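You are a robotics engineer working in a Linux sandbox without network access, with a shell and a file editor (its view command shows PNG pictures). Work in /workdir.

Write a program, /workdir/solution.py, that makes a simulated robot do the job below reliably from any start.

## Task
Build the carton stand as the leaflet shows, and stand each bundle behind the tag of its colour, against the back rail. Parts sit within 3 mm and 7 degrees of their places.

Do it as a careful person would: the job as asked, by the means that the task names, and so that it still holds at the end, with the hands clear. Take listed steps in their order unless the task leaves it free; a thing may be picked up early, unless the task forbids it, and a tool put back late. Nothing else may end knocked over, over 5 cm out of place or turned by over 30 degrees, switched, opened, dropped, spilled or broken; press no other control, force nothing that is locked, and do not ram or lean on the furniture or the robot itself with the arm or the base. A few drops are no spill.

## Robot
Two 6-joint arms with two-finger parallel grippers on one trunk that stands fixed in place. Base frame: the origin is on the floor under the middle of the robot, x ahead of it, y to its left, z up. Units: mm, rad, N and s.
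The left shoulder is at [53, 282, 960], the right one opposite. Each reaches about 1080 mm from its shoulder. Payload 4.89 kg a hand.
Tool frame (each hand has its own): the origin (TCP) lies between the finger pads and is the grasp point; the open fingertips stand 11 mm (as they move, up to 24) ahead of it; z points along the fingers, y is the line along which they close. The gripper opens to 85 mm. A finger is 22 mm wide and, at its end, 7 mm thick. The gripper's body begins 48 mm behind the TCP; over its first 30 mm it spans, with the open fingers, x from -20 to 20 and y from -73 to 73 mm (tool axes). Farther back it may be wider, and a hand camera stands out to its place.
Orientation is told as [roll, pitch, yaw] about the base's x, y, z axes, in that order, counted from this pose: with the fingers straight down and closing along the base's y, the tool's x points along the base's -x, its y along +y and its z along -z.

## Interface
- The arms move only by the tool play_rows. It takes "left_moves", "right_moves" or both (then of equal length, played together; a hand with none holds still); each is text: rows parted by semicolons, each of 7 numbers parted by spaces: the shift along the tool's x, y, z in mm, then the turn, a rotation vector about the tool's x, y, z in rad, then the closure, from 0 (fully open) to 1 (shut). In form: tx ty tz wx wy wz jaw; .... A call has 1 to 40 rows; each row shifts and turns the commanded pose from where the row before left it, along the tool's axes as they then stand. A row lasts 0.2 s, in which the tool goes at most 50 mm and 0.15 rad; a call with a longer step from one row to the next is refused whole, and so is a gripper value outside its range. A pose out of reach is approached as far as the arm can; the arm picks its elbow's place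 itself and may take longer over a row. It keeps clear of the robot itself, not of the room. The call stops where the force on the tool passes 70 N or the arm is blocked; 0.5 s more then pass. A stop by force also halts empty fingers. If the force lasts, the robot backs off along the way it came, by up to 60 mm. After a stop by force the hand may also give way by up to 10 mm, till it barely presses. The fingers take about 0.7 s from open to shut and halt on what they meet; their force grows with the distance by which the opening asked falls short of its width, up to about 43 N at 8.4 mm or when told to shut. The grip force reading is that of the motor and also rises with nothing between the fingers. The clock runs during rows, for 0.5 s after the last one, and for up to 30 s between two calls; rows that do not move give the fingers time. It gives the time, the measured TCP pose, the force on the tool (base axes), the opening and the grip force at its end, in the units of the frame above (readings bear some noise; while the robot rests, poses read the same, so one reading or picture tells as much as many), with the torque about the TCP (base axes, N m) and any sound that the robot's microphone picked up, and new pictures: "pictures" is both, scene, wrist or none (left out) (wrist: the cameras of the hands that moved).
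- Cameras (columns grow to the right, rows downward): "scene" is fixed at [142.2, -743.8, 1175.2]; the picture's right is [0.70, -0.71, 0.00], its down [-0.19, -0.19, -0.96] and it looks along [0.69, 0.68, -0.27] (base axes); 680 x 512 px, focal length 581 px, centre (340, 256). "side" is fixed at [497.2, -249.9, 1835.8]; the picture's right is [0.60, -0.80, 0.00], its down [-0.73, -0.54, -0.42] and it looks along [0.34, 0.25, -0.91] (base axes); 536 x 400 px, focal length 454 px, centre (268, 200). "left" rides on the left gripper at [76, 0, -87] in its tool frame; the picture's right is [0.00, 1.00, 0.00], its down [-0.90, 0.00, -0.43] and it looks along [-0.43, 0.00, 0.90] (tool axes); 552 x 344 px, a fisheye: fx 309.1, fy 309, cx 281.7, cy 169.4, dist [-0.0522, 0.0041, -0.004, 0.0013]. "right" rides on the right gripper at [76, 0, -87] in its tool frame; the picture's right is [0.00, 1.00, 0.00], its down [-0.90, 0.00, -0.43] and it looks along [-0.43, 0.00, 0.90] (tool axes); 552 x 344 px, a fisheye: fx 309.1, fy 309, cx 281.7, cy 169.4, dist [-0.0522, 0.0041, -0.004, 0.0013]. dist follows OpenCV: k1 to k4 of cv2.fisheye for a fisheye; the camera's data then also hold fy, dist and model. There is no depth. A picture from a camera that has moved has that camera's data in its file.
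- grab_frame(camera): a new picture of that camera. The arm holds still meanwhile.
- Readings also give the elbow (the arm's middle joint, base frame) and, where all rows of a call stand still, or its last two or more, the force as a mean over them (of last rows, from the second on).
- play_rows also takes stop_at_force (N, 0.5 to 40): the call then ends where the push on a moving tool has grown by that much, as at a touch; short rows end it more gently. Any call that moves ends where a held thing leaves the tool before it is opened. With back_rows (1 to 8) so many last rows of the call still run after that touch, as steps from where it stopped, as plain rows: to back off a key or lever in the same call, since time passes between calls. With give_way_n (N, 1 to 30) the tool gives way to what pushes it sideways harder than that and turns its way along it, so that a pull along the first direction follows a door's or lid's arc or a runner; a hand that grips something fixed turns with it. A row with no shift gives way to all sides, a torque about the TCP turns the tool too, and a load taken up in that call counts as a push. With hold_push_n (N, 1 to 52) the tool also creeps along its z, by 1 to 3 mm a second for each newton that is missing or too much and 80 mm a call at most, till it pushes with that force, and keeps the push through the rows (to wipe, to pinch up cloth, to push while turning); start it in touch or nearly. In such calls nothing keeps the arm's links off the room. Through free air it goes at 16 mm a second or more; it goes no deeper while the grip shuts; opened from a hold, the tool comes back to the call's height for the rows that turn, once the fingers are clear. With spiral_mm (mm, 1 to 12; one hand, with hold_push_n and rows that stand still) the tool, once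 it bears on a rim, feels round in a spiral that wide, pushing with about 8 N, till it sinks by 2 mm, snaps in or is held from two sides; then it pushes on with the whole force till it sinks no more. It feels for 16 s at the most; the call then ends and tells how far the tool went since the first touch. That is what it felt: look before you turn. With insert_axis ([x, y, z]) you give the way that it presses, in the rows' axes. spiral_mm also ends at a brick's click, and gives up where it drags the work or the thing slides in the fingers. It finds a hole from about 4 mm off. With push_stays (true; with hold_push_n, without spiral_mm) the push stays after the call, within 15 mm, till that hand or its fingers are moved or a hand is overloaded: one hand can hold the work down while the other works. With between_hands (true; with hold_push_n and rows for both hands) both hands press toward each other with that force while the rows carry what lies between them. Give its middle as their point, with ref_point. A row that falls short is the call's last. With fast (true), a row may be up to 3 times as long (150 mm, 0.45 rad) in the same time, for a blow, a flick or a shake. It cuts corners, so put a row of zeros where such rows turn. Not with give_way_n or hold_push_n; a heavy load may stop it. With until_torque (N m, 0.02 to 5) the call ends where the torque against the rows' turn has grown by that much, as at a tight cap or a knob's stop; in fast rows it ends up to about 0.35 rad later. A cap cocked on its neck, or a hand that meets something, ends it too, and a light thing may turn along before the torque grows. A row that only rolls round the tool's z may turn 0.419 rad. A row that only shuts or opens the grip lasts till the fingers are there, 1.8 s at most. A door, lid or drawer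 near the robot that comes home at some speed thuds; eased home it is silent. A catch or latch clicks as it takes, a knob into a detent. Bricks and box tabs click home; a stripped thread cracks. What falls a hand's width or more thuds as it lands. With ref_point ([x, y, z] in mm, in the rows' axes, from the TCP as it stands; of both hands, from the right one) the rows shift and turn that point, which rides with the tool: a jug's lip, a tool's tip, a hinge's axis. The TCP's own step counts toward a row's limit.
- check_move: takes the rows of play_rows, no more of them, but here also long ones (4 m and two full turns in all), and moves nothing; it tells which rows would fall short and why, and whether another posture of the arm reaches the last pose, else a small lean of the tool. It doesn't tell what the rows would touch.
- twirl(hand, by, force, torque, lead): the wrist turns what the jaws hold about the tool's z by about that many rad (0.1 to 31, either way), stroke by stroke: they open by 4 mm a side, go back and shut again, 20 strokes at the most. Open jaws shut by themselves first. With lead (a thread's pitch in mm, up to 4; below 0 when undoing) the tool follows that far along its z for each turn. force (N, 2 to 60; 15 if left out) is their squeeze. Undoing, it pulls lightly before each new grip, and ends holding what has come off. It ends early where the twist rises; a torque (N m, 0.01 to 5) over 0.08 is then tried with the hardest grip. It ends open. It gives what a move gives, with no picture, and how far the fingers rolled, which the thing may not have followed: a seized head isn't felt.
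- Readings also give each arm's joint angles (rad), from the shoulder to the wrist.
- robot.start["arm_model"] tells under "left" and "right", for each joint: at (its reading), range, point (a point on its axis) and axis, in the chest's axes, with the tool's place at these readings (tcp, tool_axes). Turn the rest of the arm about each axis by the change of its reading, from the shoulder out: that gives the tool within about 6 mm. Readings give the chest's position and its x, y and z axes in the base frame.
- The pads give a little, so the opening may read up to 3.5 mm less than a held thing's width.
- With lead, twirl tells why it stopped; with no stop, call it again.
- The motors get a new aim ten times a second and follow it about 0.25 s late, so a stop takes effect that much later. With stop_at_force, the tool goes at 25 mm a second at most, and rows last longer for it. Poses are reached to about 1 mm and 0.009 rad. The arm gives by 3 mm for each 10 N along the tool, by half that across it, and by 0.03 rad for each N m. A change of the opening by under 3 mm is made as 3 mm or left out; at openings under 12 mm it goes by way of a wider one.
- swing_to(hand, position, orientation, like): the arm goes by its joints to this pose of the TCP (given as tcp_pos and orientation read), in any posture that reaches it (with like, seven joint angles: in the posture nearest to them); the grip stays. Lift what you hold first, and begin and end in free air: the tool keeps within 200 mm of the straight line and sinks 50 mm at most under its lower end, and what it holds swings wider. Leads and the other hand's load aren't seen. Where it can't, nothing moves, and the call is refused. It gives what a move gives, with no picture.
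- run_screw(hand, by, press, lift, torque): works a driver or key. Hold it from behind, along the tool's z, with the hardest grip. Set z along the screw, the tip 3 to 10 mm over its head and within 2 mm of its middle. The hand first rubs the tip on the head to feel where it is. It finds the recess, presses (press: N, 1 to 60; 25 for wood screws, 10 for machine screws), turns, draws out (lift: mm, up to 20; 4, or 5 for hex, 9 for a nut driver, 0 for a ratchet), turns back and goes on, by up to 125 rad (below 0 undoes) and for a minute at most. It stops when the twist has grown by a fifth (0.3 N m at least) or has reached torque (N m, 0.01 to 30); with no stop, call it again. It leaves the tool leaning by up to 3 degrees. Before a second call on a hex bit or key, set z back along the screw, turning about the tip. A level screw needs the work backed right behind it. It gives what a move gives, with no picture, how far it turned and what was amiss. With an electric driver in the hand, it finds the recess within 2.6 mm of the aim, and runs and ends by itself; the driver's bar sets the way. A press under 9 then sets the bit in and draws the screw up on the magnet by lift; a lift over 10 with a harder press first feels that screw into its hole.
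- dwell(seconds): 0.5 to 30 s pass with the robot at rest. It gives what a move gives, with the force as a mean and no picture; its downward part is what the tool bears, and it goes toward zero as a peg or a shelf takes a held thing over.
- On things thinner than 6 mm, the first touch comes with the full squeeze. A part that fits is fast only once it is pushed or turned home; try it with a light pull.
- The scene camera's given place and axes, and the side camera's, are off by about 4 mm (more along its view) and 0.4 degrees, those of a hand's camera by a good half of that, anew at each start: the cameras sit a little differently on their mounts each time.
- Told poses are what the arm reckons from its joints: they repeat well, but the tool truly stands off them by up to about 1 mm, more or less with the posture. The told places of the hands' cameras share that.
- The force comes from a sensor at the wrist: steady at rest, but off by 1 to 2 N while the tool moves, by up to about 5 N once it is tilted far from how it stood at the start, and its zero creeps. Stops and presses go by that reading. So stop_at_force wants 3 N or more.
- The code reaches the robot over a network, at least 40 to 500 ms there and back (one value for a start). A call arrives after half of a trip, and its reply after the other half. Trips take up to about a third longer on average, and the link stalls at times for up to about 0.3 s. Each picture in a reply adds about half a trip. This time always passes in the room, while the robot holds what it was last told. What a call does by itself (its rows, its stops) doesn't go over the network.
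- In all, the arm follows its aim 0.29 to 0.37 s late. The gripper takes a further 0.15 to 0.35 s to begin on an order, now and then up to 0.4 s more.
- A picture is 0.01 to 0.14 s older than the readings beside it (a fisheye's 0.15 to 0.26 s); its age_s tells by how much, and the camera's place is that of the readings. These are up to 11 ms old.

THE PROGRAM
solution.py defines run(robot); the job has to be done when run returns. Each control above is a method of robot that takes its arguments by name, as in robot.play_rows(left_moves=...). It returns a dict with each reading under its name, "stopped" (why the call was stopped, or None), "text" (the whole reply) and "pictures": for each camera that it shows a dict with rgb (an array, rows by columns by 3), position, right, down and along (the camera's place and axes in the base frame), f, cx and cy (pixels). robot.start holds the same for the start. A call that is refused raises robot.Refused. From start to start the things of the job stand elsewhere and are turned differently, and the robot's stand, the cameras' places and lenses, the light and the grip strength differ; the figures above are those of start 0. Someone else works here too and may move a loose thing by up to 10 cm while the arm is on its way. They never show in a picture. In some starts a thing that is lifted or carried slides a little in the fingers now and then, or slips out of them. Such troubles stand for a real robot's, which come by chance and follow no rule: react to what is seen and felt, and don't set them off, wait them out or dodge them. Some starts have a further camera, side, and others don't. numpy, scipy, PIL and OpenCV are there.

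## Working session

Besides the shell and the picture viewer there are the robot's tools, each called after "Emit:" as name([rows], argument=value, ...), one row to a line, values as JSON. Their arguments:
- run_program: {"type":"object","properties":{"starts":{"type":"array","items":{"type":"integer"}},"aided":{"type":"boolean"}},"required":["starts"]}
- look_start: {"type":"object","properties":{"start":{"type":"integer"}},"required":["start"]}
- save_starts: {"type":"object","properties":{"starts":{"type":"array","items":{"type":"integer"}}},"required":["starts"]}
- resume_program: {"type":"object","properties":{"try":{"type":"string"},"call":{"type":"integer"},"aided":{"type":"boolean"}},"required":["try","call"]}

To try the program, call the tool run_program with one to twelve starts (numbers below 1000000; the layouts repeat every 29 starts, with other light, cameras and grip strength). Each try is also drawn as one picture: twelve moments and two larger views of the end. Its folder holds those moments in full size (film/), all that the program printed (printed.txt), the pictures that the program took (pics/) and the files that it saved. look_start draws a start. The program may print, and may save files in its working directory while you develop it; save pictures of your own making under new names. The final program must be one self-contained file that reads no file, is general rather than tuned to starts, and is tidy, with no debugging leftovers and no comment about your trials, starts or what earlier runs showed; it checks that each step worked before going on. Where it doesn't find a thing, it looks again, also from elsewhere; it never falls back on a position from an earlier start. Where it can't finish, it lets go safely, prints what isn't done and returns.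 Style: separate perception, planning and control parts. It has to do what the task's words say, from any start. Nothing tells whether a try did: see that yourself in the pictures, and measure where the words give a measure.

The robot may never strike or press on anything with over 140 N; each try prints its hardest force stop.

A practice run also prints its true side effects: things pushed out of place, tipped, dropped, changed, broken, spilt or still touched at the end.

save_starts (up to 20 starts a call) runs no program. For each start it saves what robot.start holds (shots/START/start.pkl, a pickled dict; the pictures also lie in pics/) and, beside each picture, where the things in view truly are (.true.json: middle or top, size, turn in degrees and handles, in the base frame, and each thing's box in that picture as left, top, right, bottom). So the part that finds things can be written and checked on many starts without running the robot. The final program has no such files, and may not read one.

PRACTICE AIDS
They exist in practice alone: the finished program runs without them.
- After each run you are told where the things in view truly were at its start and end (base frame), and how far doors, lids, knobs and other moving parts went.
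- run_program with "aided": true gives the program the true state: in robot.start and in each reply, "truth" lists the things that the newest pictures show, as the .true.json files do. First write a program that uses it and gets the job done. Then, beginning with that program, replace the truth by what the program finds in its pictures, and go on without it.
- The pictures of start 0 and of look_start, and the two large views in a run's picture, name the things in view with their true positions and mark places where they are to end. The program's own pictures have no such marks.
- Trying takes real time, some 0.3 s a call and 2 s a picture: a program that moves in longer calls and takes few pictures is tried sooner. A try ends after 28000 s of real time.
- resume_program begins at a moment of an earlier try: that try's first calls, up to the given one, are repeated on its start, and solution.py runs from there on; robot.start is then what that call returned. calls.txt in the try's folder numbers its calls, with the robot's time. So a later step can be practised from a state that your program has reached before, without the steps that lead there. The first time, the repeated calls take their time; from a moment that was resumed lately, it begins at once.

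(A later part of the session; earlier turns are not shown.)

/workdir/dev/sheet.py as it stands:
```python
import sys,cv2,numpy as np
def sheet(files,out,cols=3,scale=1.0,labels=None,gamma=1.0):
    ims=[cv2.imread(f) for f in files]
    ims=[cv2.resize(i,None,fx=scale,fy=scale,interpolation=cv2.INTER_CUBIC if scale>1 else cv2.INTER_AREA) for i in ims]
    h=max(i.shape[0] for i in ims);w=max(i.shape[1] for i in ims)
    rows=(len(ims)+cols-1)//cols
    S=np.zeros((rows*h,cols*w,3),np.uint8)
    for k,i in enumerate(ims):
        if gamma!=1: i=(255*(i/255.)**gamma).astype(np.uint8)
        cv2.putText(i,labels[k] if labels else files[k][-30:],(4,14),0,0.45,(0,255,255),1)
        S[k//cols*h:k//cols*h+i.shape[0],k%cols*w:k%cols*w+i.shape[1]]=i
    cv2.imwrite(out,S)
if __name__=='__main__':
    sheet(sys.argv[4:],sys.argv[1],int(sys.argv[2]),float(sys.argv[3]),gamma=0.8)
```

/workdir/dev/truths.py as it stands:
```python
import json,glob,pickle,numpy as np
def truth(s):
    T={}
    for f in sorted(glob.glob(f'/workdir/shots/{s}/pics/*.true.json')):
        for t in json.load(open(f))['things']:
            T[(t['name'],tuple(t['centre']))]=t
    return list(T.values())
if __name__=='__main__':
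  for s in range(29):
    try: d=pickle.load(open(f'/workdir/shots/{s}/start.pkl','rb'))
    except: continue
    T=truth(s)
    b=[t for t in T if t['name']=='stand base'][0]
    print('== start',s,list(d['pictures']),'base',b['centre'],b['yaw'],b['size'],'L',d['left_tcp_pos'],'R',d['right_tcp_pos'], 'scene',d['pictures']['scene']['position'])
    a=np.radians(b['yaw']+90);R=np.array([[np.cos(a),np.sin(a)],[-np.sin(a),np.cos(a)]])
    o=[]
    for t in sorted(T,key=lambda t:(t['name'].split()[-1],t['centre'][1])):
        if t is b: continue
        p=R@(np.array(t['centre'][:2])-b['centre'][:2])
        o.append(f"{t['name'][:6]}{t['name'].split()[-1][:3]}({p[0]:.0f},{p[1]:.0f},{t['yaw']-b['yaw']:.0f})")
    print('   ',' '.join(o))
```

View /workdir/dev/a.png

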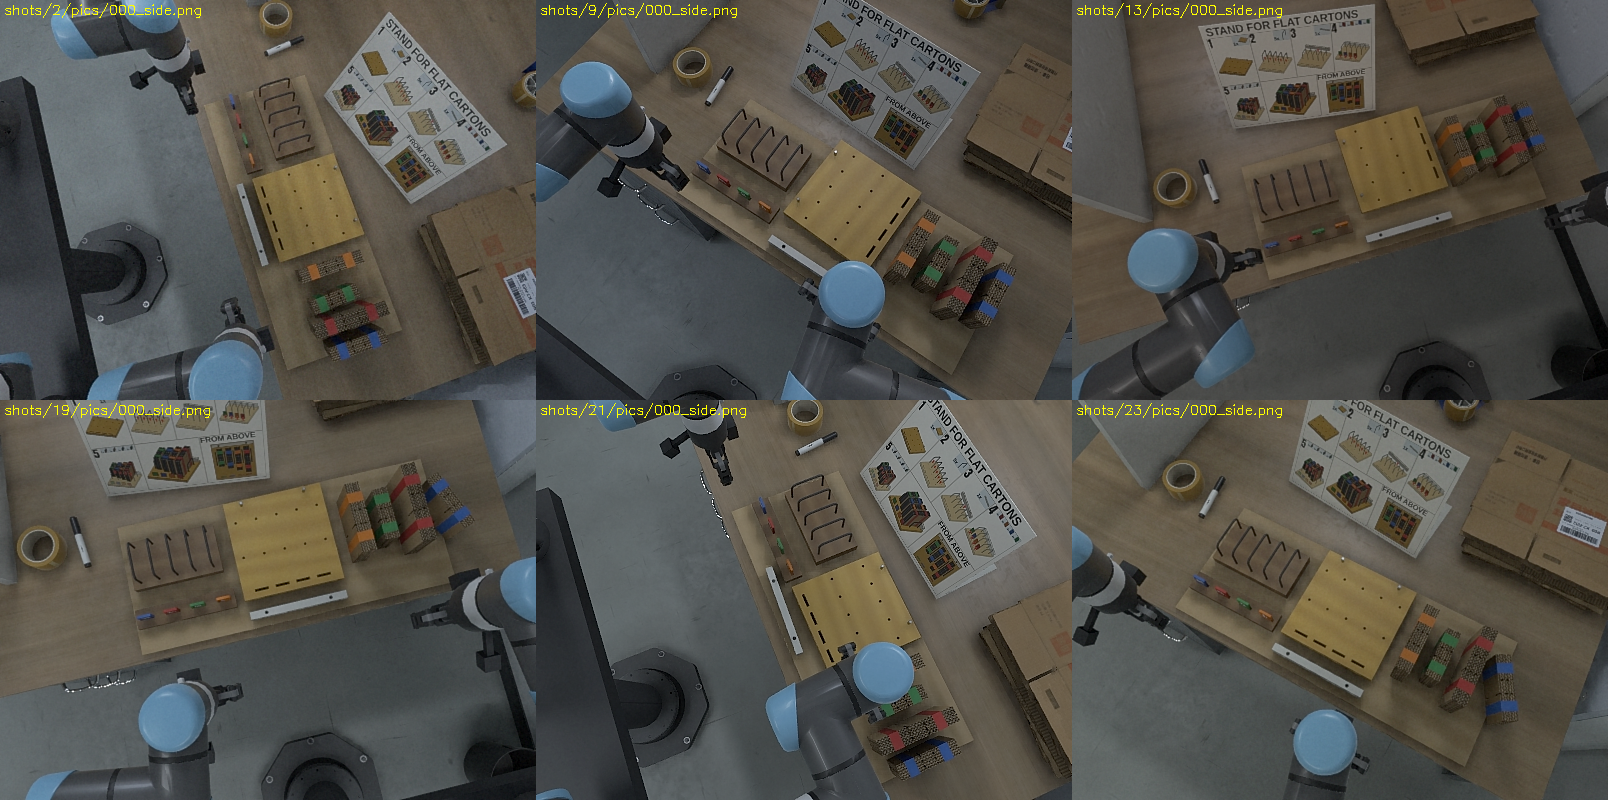

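View /workdir/dev/b.png

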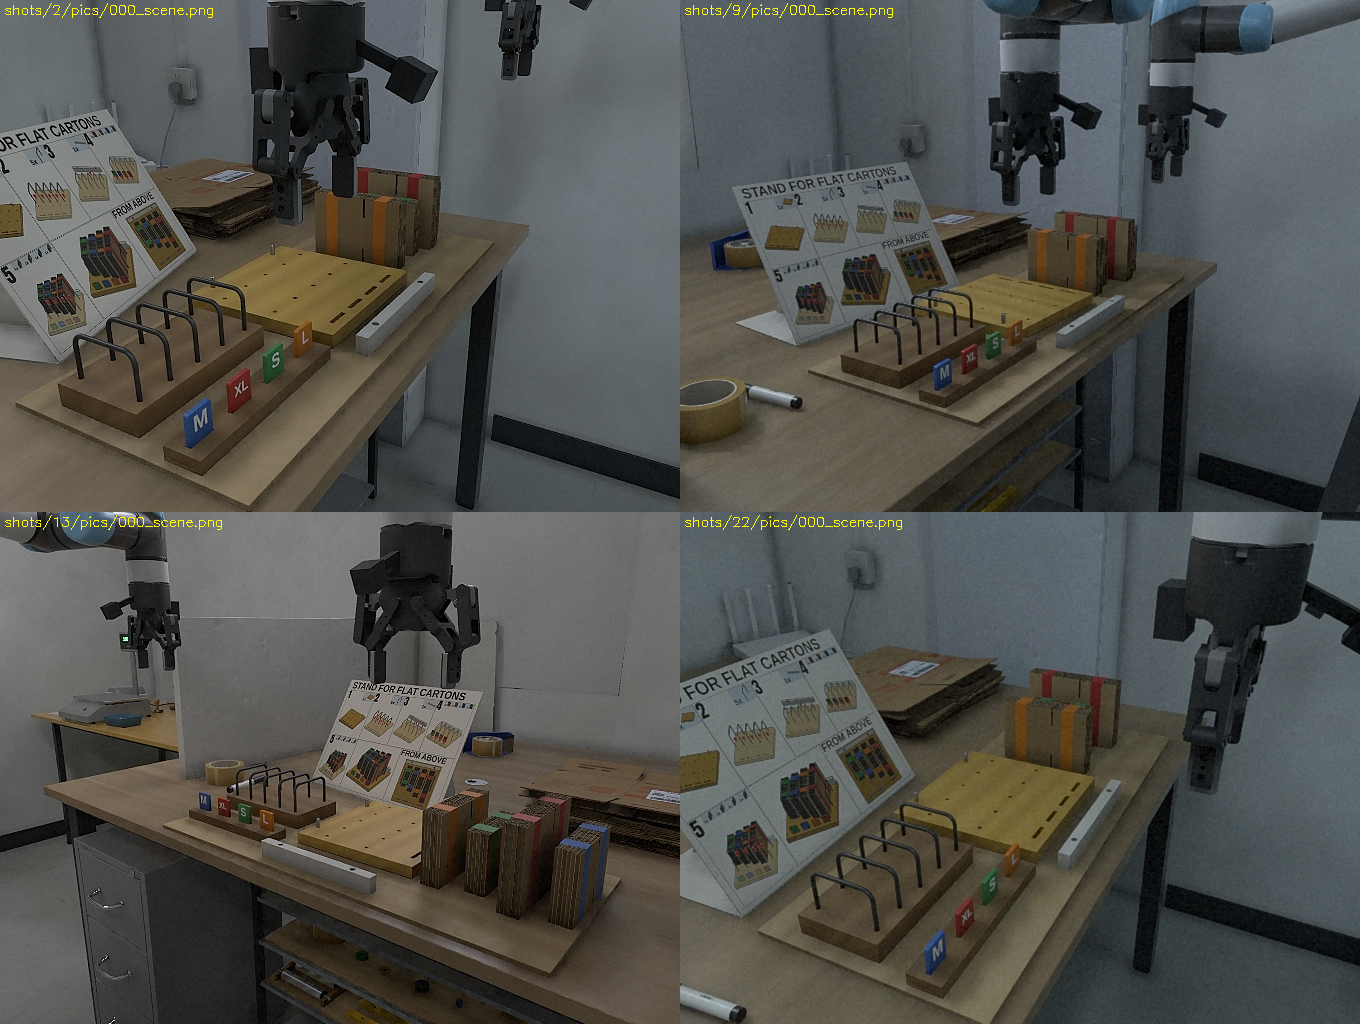

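```bash
cd /workdir; cat > dev/lib0.py <<'E'
import numpy as np, cv2, json, pickle, time
from scipy.spatial.transform import Rotation as Rot
R0=np.diag([-1.,1.,-1.])
def rpy(r,p,y): return Rot.from_euler('xyz',[r,p,y]).as_matrix()@R0
class Ctl:
    def __init__(s,robot):
        s.r=robot; s.last=robot.start; s.jaw={'left':0.,'right':0.}
    def pose(s,h):
        return np.array(s.last[h+'_tcp_pos'],float), rpy(*s.last[h+'_orientation'])
    def rows(s,p,R,p2,R2,jaw,step=40,astep=0.12):
        w=Rot.from_matrix(R.T@R2).as_rotvec()
        n=int(max(1,np.ceil(np.linalg.norm(p2-p)/step),np.ceil(np.linalg.norm(w)/astep)))
        out=[];Rc=R
        for i in range(n):
            d=Rc.T@(p2-p)/n
            out.append(' '.join('%.4f'%v for v in [*d,*(w/n),jaw]))
            Rc=Rc@Rot.from_rotvec(w/n).as_matrix()
        return out
    def go(s,h,p2,R2=None,jaw=None,step=40,still=0,**kw):
        p,R=s.pose(h)
        if R2 is None:R2=R
        if jaw is not None:s.jaw[h]=jaw
        rows=s.rows(p,R,np.array(p2,float),R2,s.jaw[h],step)+['0 0 0 0 0 0 %.4f'%s.jaw[h]]*still
        for i in range(0,len(rows),40):
            s.last=s.r.play_rows(**{h+'_moves':';'.join(rows[i:i+40])},**kw)
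            if s.last['stopped']: break
        l=s.last
        print(h,'t=%.1f'%l['clock'],'aim',np.round(p2,1),'at',l[h+'_tcp_pos'],l[h+'_orientation'],'F',l[h+'_contact_force'],'T',l[h+'_torque'],'gap',l[h+'_finger_gap'],l[h+'_grip_force'],l['stopped'] or '')
        return l
    def snap(s,c):
        r=s.r.grab_frame(camera=c); return r
E
cat dev/lib0.py - > solution.py <<'E'
def run(robot):
    c=Ctl(robot)
    # leaflet
    c.go('right',[571,-350,1100])
    c.go('left',[900,120,1050],rpy(0,-0.45,-0.15))
    r=c.snap('left'); print(r.keys()); print(r['text'])
    c.go('left',[980,60,980],rpy(0,-0.5,-0.15)); c.snap('left')
    c.go('left',[900,200,1050],rpy(0,0,0))
    c.go('left',[900,230,950],rpy(0,0.3,0)); c.snap('left')
    c.go('left',[780,180,900],rpy(0,0.0,0)); c.snap('left')
    c.go('left',[700,300,1100],rpy(0,0.0,0))
    c.go('right',[880,-81,1000],rpy(0,0.3,0)); c.snap('right')
    c.go('right',[830,-81,900],rpy(0,0.3,0)); c.snap('right')
    c.go('right',[970,-81,900],rpy(0,0.0,0)); c.snap('right')
    c.go('right',[733,-81,900],rpy(0,0.0,0)); c.snap('right')
    c.go('right',[733,-81,1000],rpy(0,0.0,0))
    c.go('right',[900,-350,1030],rpy(0,0.3,0)); c.snap('right')
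    print(c.last['text'])
E
```

```text
(no output)
```

Emit:
run_program(starts=[0], aided=true)

```text
start 0: the program ran to its end; ended at 27 s after 22 calls; force stops 0; side effects: none; picture: runs/004_start0/film.png
truly, at the start (base frame, mm): stand base middle [898.0, -81.0, 778.0], turned -88.0 degrees; wire hoop middle [905.0, 279.0, 805.0], turned -88.0 degrees; wire hoop middle [907.0, 234.0, 805.0], turned -88.0 degrees; wire hoop middle [909.0, 189.0, 805.0], turned -88.0 degrees; wire hoop middle [910.0, 144.0, 805.0], turned -88.0 degrees; wire hoop middle [912.0, 99.0, 805.0], turned -88.0 degrees; back rail middle [733.0, -87.0, 772.0], turned -88.0 degrees; green size tag middle [780.0, 152.0, 787.0], turned -88.0 degrees; green-banded bundle middle [897.0, -323.0, 808.0], turned -88.0 degrees; blue size tag middle [775.0, 280.0, 787.0], turned -88.0 degrees; blue-banded bundle middle [901.0, -455.0, 813.0], turned -88.0 degrees; orange size tag middle [782.0, 88.0, 787.0], turned -88.0 degrees; orange-banded bundle middle [894.0, -257.0, 819.0], turned -88.0 degrees; red size tag middle [778.0, 216.0, 787.0], turned -88.0 degrees; red-banded bundle middle [899.0, -389.0, 826.0], turned -88.0 degrees; tag holder middle [779.0, 184.0, 767.0], turned -88.0 degrees
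truly, at the end (base frame, mm): stand base middle [898.0, -81.0, 778.0], turned -88.0 degrees; wire hoop middle [905.0, 279.0, 805.0], turned -88.0 degrees; wire hoop middle [907.0, 234.0, 805.0], turned -88.0 degrees; wire hoop middle [909.0, 189.0, 805.0], turned -88.0 degrees; wire hoop middle [910.0, 144.0, 805.0], turned -88.0 degrees; wire hoop middle [912.0, 99.0, 805.0], turned -88.0 degrees; back rail middle [733.0, -87.0, 772.0], turned -88.0 degrees; green size tag middle [780.0, 152.0, 787.0], turned -88.0 degrees; green-banded bundle middle [897.0, -323.0, 808.0], turned -88.0 degrees; blue size tag middle [775.0, 280.0, 787.0], turned -88.0 degrees; blue-banded bundle middle [901.0, -455.0, 813.0], turned -88.0 degrees; orange size tag middle [782.0, 88.0, 787.0], turned -88.0 degrees; orange-banded bundle middle [894.0, -257.0, 819.0], turned -88.0 degrees; red size tag middle [778.0, 216.0, 787.0], turned -88.0 degrees; red-banded bundle middle [899.0, -389.0, 826.0], turned -88.0 degrees; stand board middle [868.0, -82.0, 754.0], turned -88.0 degrees
-0.13, 0.02] gap 85.3 0.0 
dict_keys(['stopped', 'text', 'taken', 'truth', 'pictures'])
taken
left t=6.1 aim [980  60 980] at [980.7, 59.5, 980.7] [0.006, -0.505, -0.152] F [-0.4, 0.1, -0.5] T [0.01, -0.11, 0.0] gap 85.3 0.0 
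left t=8.3 aim [ 900  200 1050] at [910.1, 183.2, 1039.2] [-0.009, -0.075, -0.019] F [-0.4, -0.7, 0.2] T [0.1, -0.05, 0.01] gap 85.3 0.0 
left t=9.3 aim [900 230 950] at [907.0, 187.2, 1031.6] [-0.009, -0.049, -0.019] F [0.4, -0.4, 0.2] T [0.05, 0.05, 0.01] gap 85.3 0.1 
left t=11.7 aim [780 180 900] at [779.4, 180.6, 899.5] [0.0, -0.004, 0.0] F [0.5, -0.4, 0.2] T [0.05, 0.06, 0.0] gap 85.3 0.0 
left t=14.2 aim [ 700  300 1100] at [701.1, 299.7, 1100.9] [-0.003, 0.005, 0.0] F [0.4, -0.7, 0.4] T [0.1, 0.06, -0.01] gap 85.3 0.1 
right t=17.0 aim [ 880  -81 1000] at [816.3, -136.7, 1019.9] [-0.002, 0.234, 0.0] F [-0.3, -0.2, -0.4] T [0.03, 0.0, 0.0] gap 85.3 0.1 
right t=18.7 aim [830 -81 900] at [823.2, -100.1, 938.8] [0.005, 0.274, 0.002] F [0.0, 0.0, 0.0] T [0.01, 0.0, 0.01] gap 85.3 0.2 
right t=20.1 aim [970 -81 900] at [830.5, -100.2, 936.2] [0.005, 0.252, 0.002] F [-0.3, -0.5, -0.3] T [0.08, -0.03, -0.01] gap 85.3 0.0 
right t=22.1 aim [733 -81 900] at [732.8, -80.5, 900.8] [-0.003, 0.0, -0.002] F [0.3, -0.3, 0.2] T [0.06, 0.05, 0.0] gap 85.3 0.1 
right t=23.8 aim [ 733  -81 1000] at [732.4, -81.5, 999.1] [0.002, -0.004, 0.0] F [-0.1, 0.3, -0.6] T [-0.04, 0.0, -0.01] gap 85.3 0.0 
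right t=26.1 aim [ 900 -350 1030] at [856.7, -283.1, 1021.1] [0.004, 0.218, 0.0] F [0.2, -0.1, 0.1] T [0.02, 0.03, 0.01] gap 85.3 0.0 
clock: 26.1
left_tcp_pos: [701.4, 299.5, 1100.9]
left_orientation: [-0.002, 0.005, 0.0]
left_contact_force: [0.2, -0.1, 0.7]
left_torque: [0.01, 0.03, 0.0]
left_finger_gap: 85.3
left_grip_force: 0.0
left_joint angles: [-0.021, 0.356, 0.0, 1.251, 1.602, 1.569, -0.023]
left_elbow: [208.0, 416.0, 1357.9]
right_tcp_pos: [856.7, -283.1, 1021.1]
right_orientation: [0.004, 0.218, 0.0]
right_contact_force: [0.2, -0.1, 0.1]
right_torque: [0.02, 0.03, 0.01]
right_finger_gap: 85.3
right_grip_force: 0.0
right_joint angles: [0.002, 1.138, 0.0, 0.065, 0.986, 1.567, 0.002]
right_elbow: [445.9, -412.2, 1138.1]
right hand out of reach, approached as far as the arm can: row 7 (row 7: joint 3 at its end (1 is at the shoulder); short by 41.0 mm and 0.052 rad)
right joints allow a turn about the tool's z of: [2.967, -2.967]
chest position: [-0.1, 0.1, 960.0]
chest axes: [[1.0, -0.0001, 0.0001], [0.0001, 1.0, -0.0001], [-0.0001, 0.0001, 1.0]]
```

```bash
cd /workdir; ls runs/004_start0 runs/004_start0/pics; cat runs/004_start0/calls.txt | cut -c1-200| head -8; python3 dev/sheet.py dev/a.png 2 1.7 $(ls runs/004_start0/pics/*.png | grep -v 000_ | head -4);  python3 dev/sheet.py dev/b.png 2 1.7 $(ls runs/004_start0/pics/*.png | grep -v 000_ | tail -n +5)
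```

```text
runs/004_start0:
calls.txt
film
film.png
pics
printed.txt
solution.py

runs/004_start0/pics:
000_left.json
000_left.png
000_right.json
000_right.png
000_scene.json
000_scene.png
000_side.json
000_side.png
003_left.json
003_left.png
006_left.json
006_left.png
009_left.json
009_left.png
012_left.json
012_left.png
016_right.json
016_right.png
018_right.json
018_right.png
020_right.json
020_right.png
023_right.json
023_right.png
026_right.json
026_right.png
1 1.6 s play_rows
2 4.1 s play_rows
3 4.3 s grab_frame
4 6.1 s play_rows
5 6.2 s grab_frame
6 8.3 s play_rows
7 9.3 s play_rows
8 9.5 s grab_frame
```

View /workdir/dev/a.png

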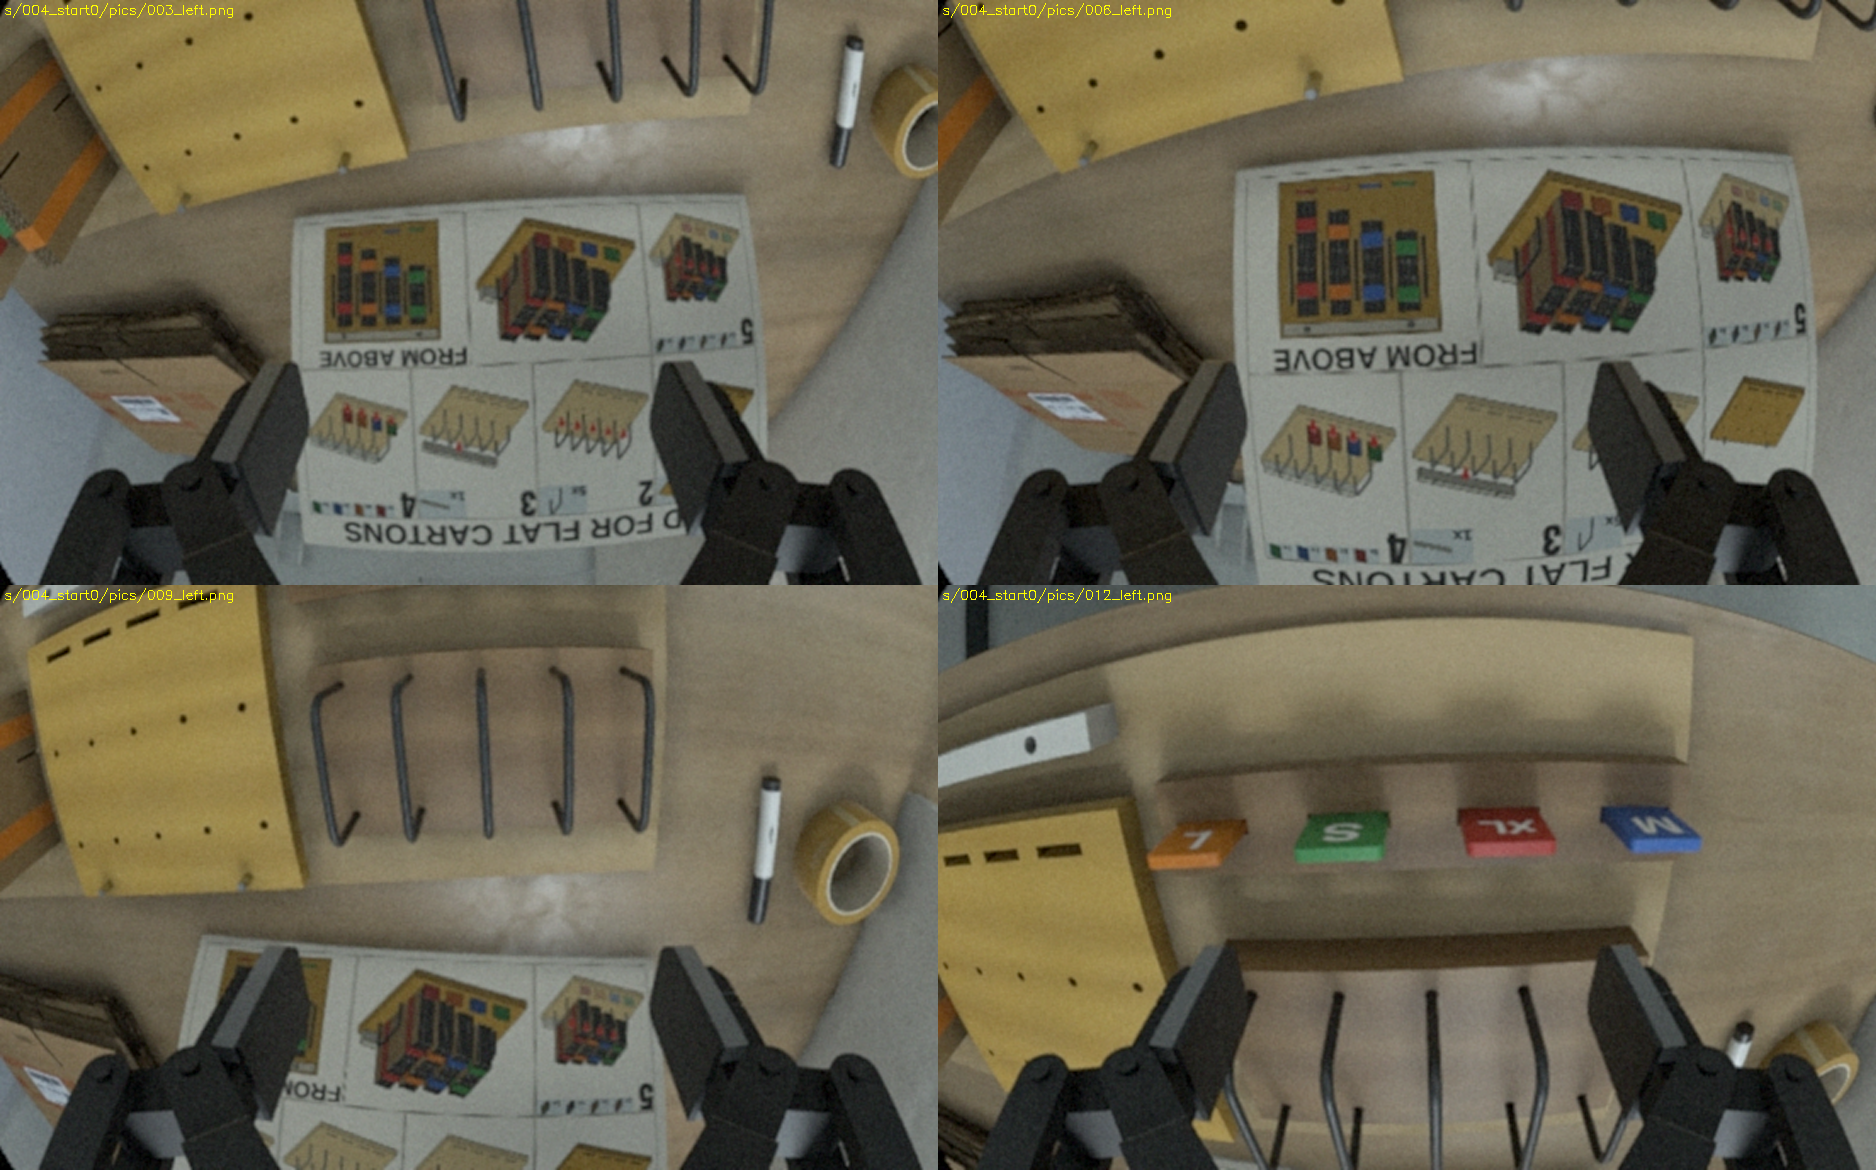

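View /workdir/dev/b.png

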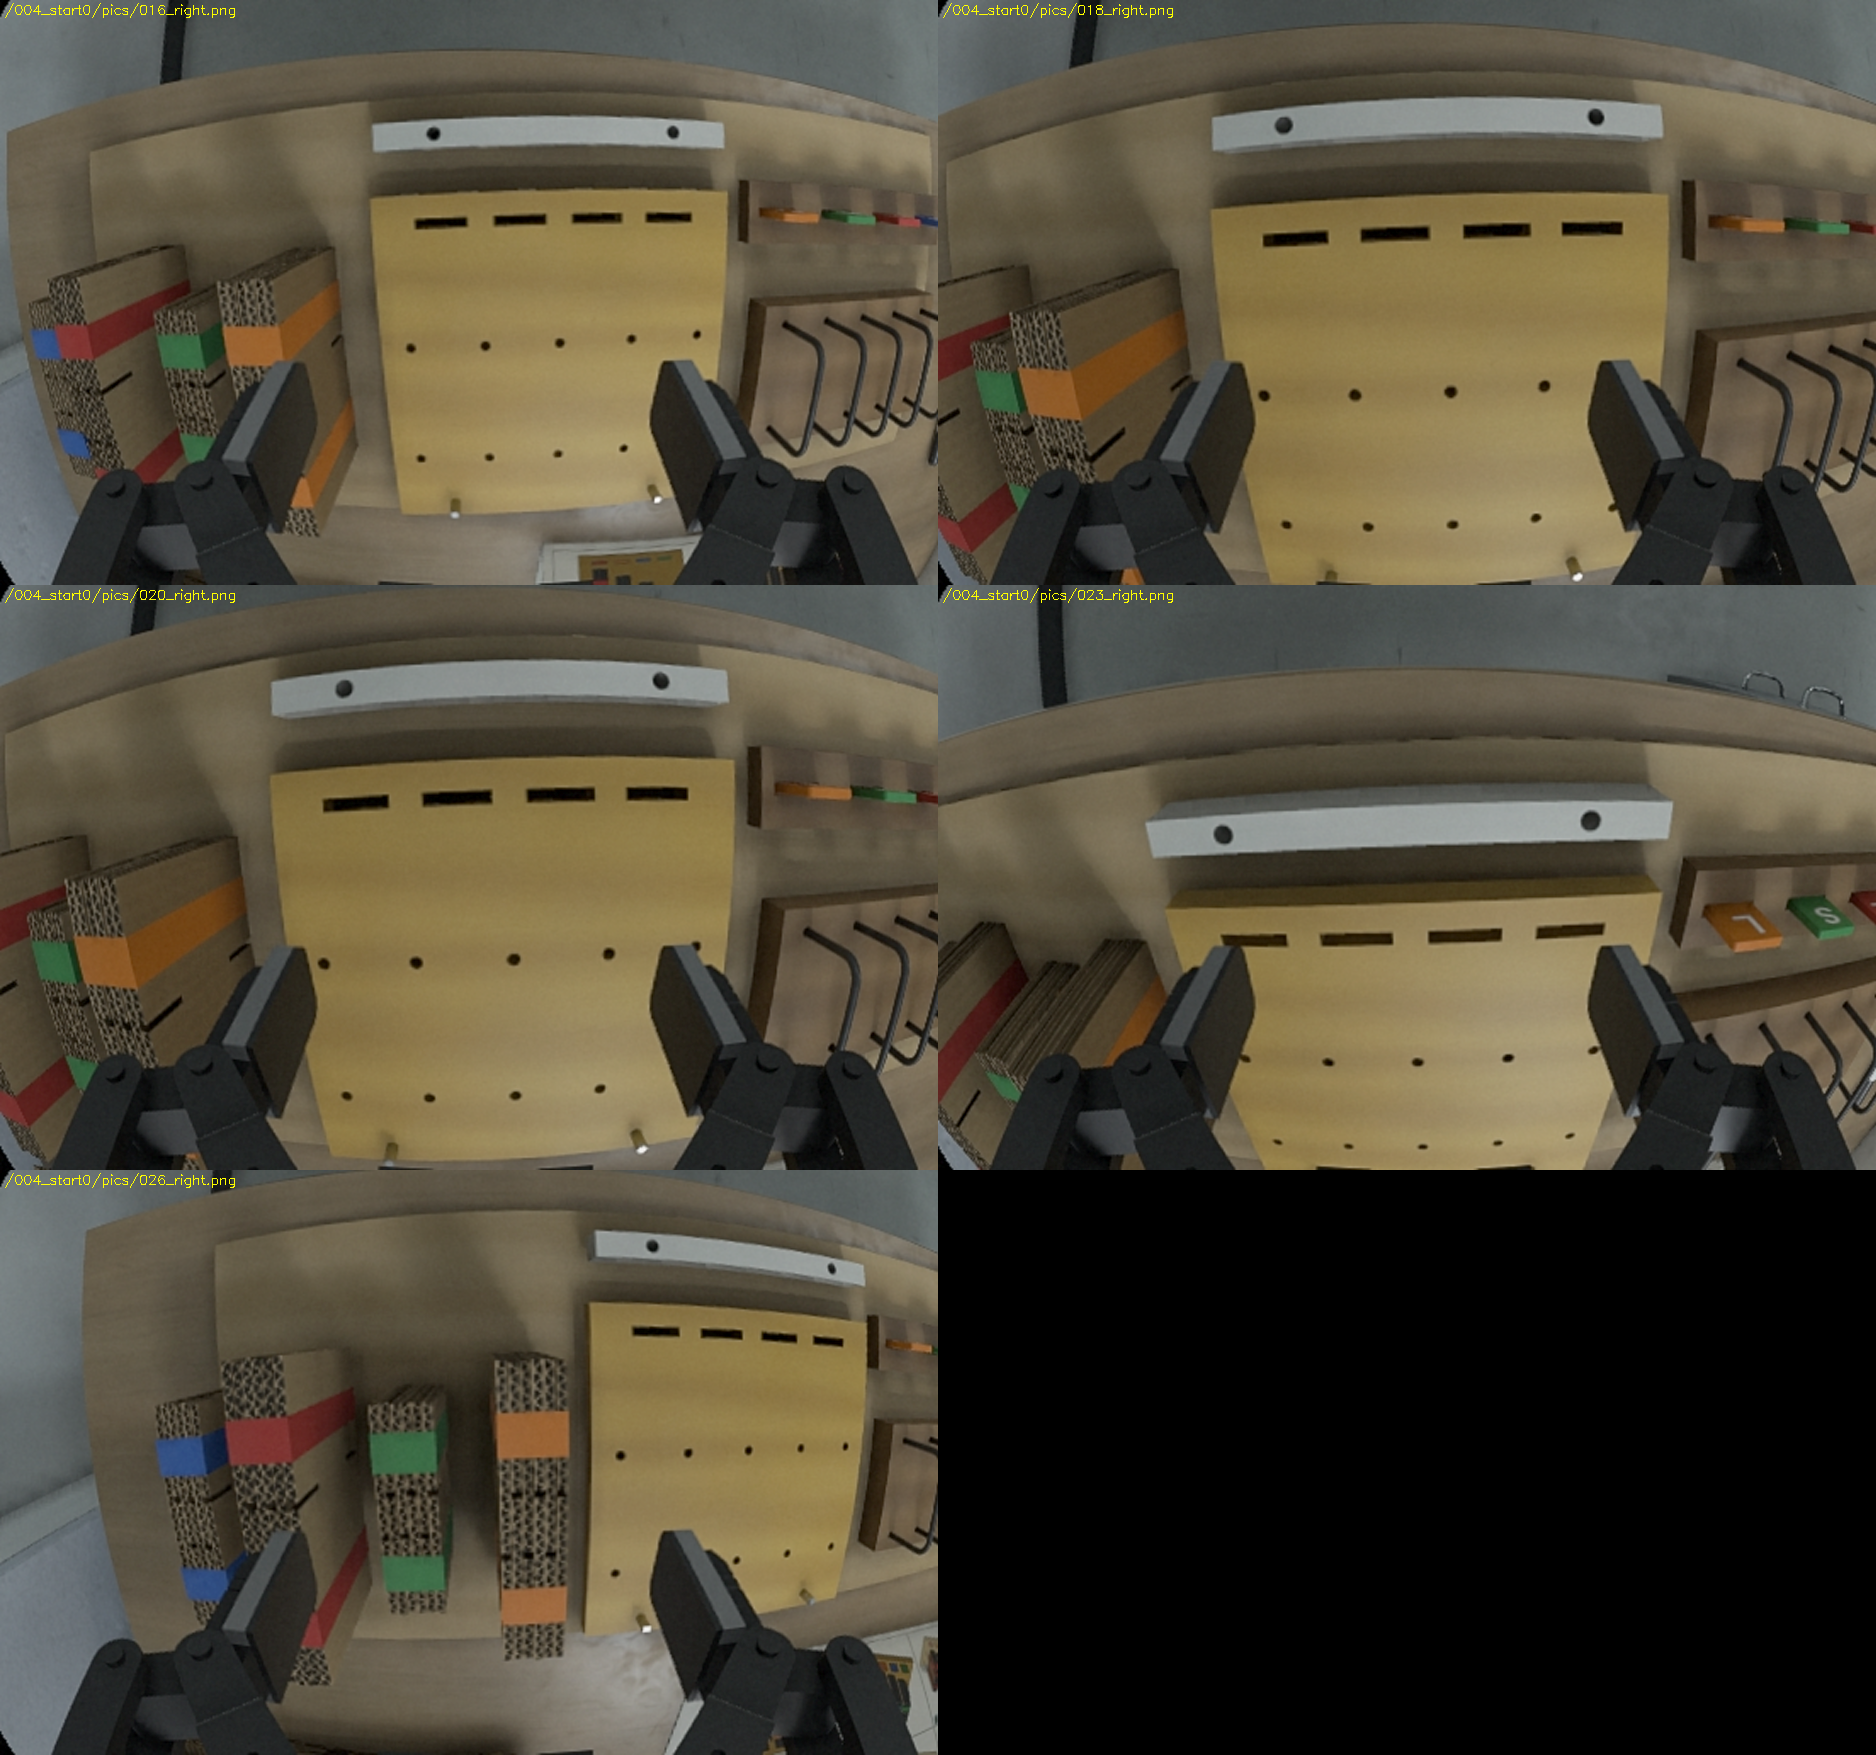

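View /workdir/runs/004_start0/film.png

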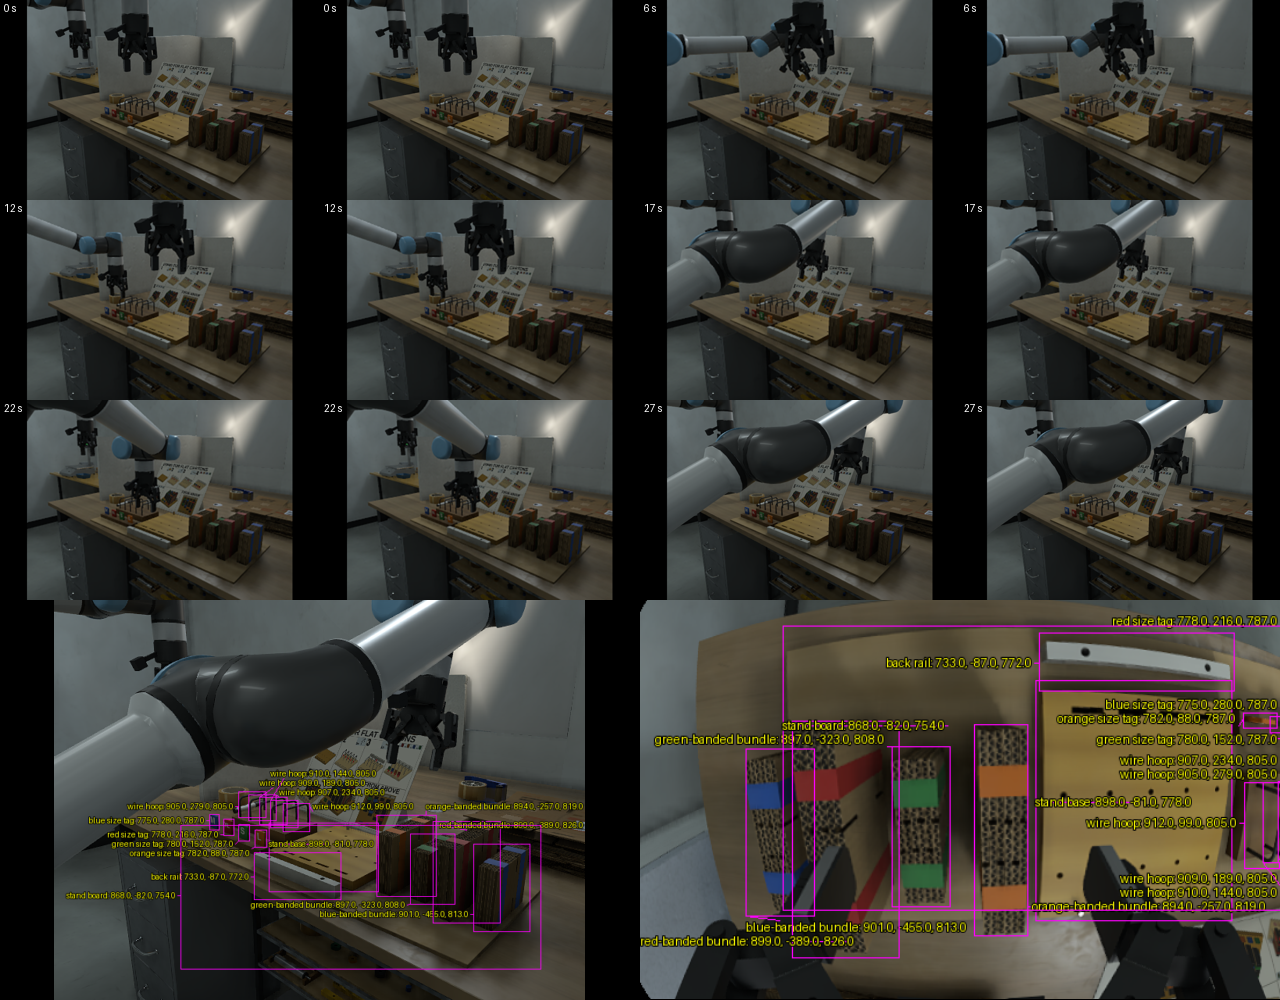

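```bash
cd /workdir; python3 - <<'E'
import cv2,numpy as np
a=cv2.imread('runs/004_start0/pics/006_left.png')[80:344,165:530][::-1,::-1]
a=cv2.resize(a,None,fx=3.4,fy=3.4,interpolation=cv2.INTER_CUBIC)
cv2.imwrite('dev/a.png',cv2.convertScaleAbs(a,alpha=1.5))
import sys;sys.path.insert(0,'dev')
from truths import truth
import pickle
tiles=[]
for s in range(29):
    d=pickle.load(open(f'shots/{s}/start.pkl','rb'));p=d['pictures']['side']
    h=[t for t in truth(s) if t['name']=='wire hoop'];h.sort(key=lambda t:t['centre'][1])
    c=np.array(h[0]['centre']);ya=np.radians(h[0]['yaw']+90)
    u,v=np.meshgrid(np.arange(260),np.arange(200))
    X=330-v*1.3;Y=200-u*1.9;Z=760+(X-150)*1.0
    P=np.stack([c[0]+X*np.cos(ya)-Y*np.sin(ya),c[1]+X*np.sin(ya)+Y*np.cos(ya),Z],-1)-p['position']
    z=P@p['along'];m=[(p['cx']+p['f']*(P@p['right'])/z).astype('f'),(p['cy']+p['f']*(P@p['down'])/z).astype('f')]
    t=cv2.convertScaleAbs(cv2.remap(p['rgb'][...,::-1],*m,cv2.INTER_CUBIC),alpha=1.5);cv2.putText(t,str(s),(2,14),0,.5,(0,255,255));tiles.append(t)
tiles.append(tiles[0]*0)
cv2.imwrite('dev/b.png',np.vstack([np.hstack(tiles[i:i+6]) for i in range(0,30,6)]))
E
```

```text
(no output)
```

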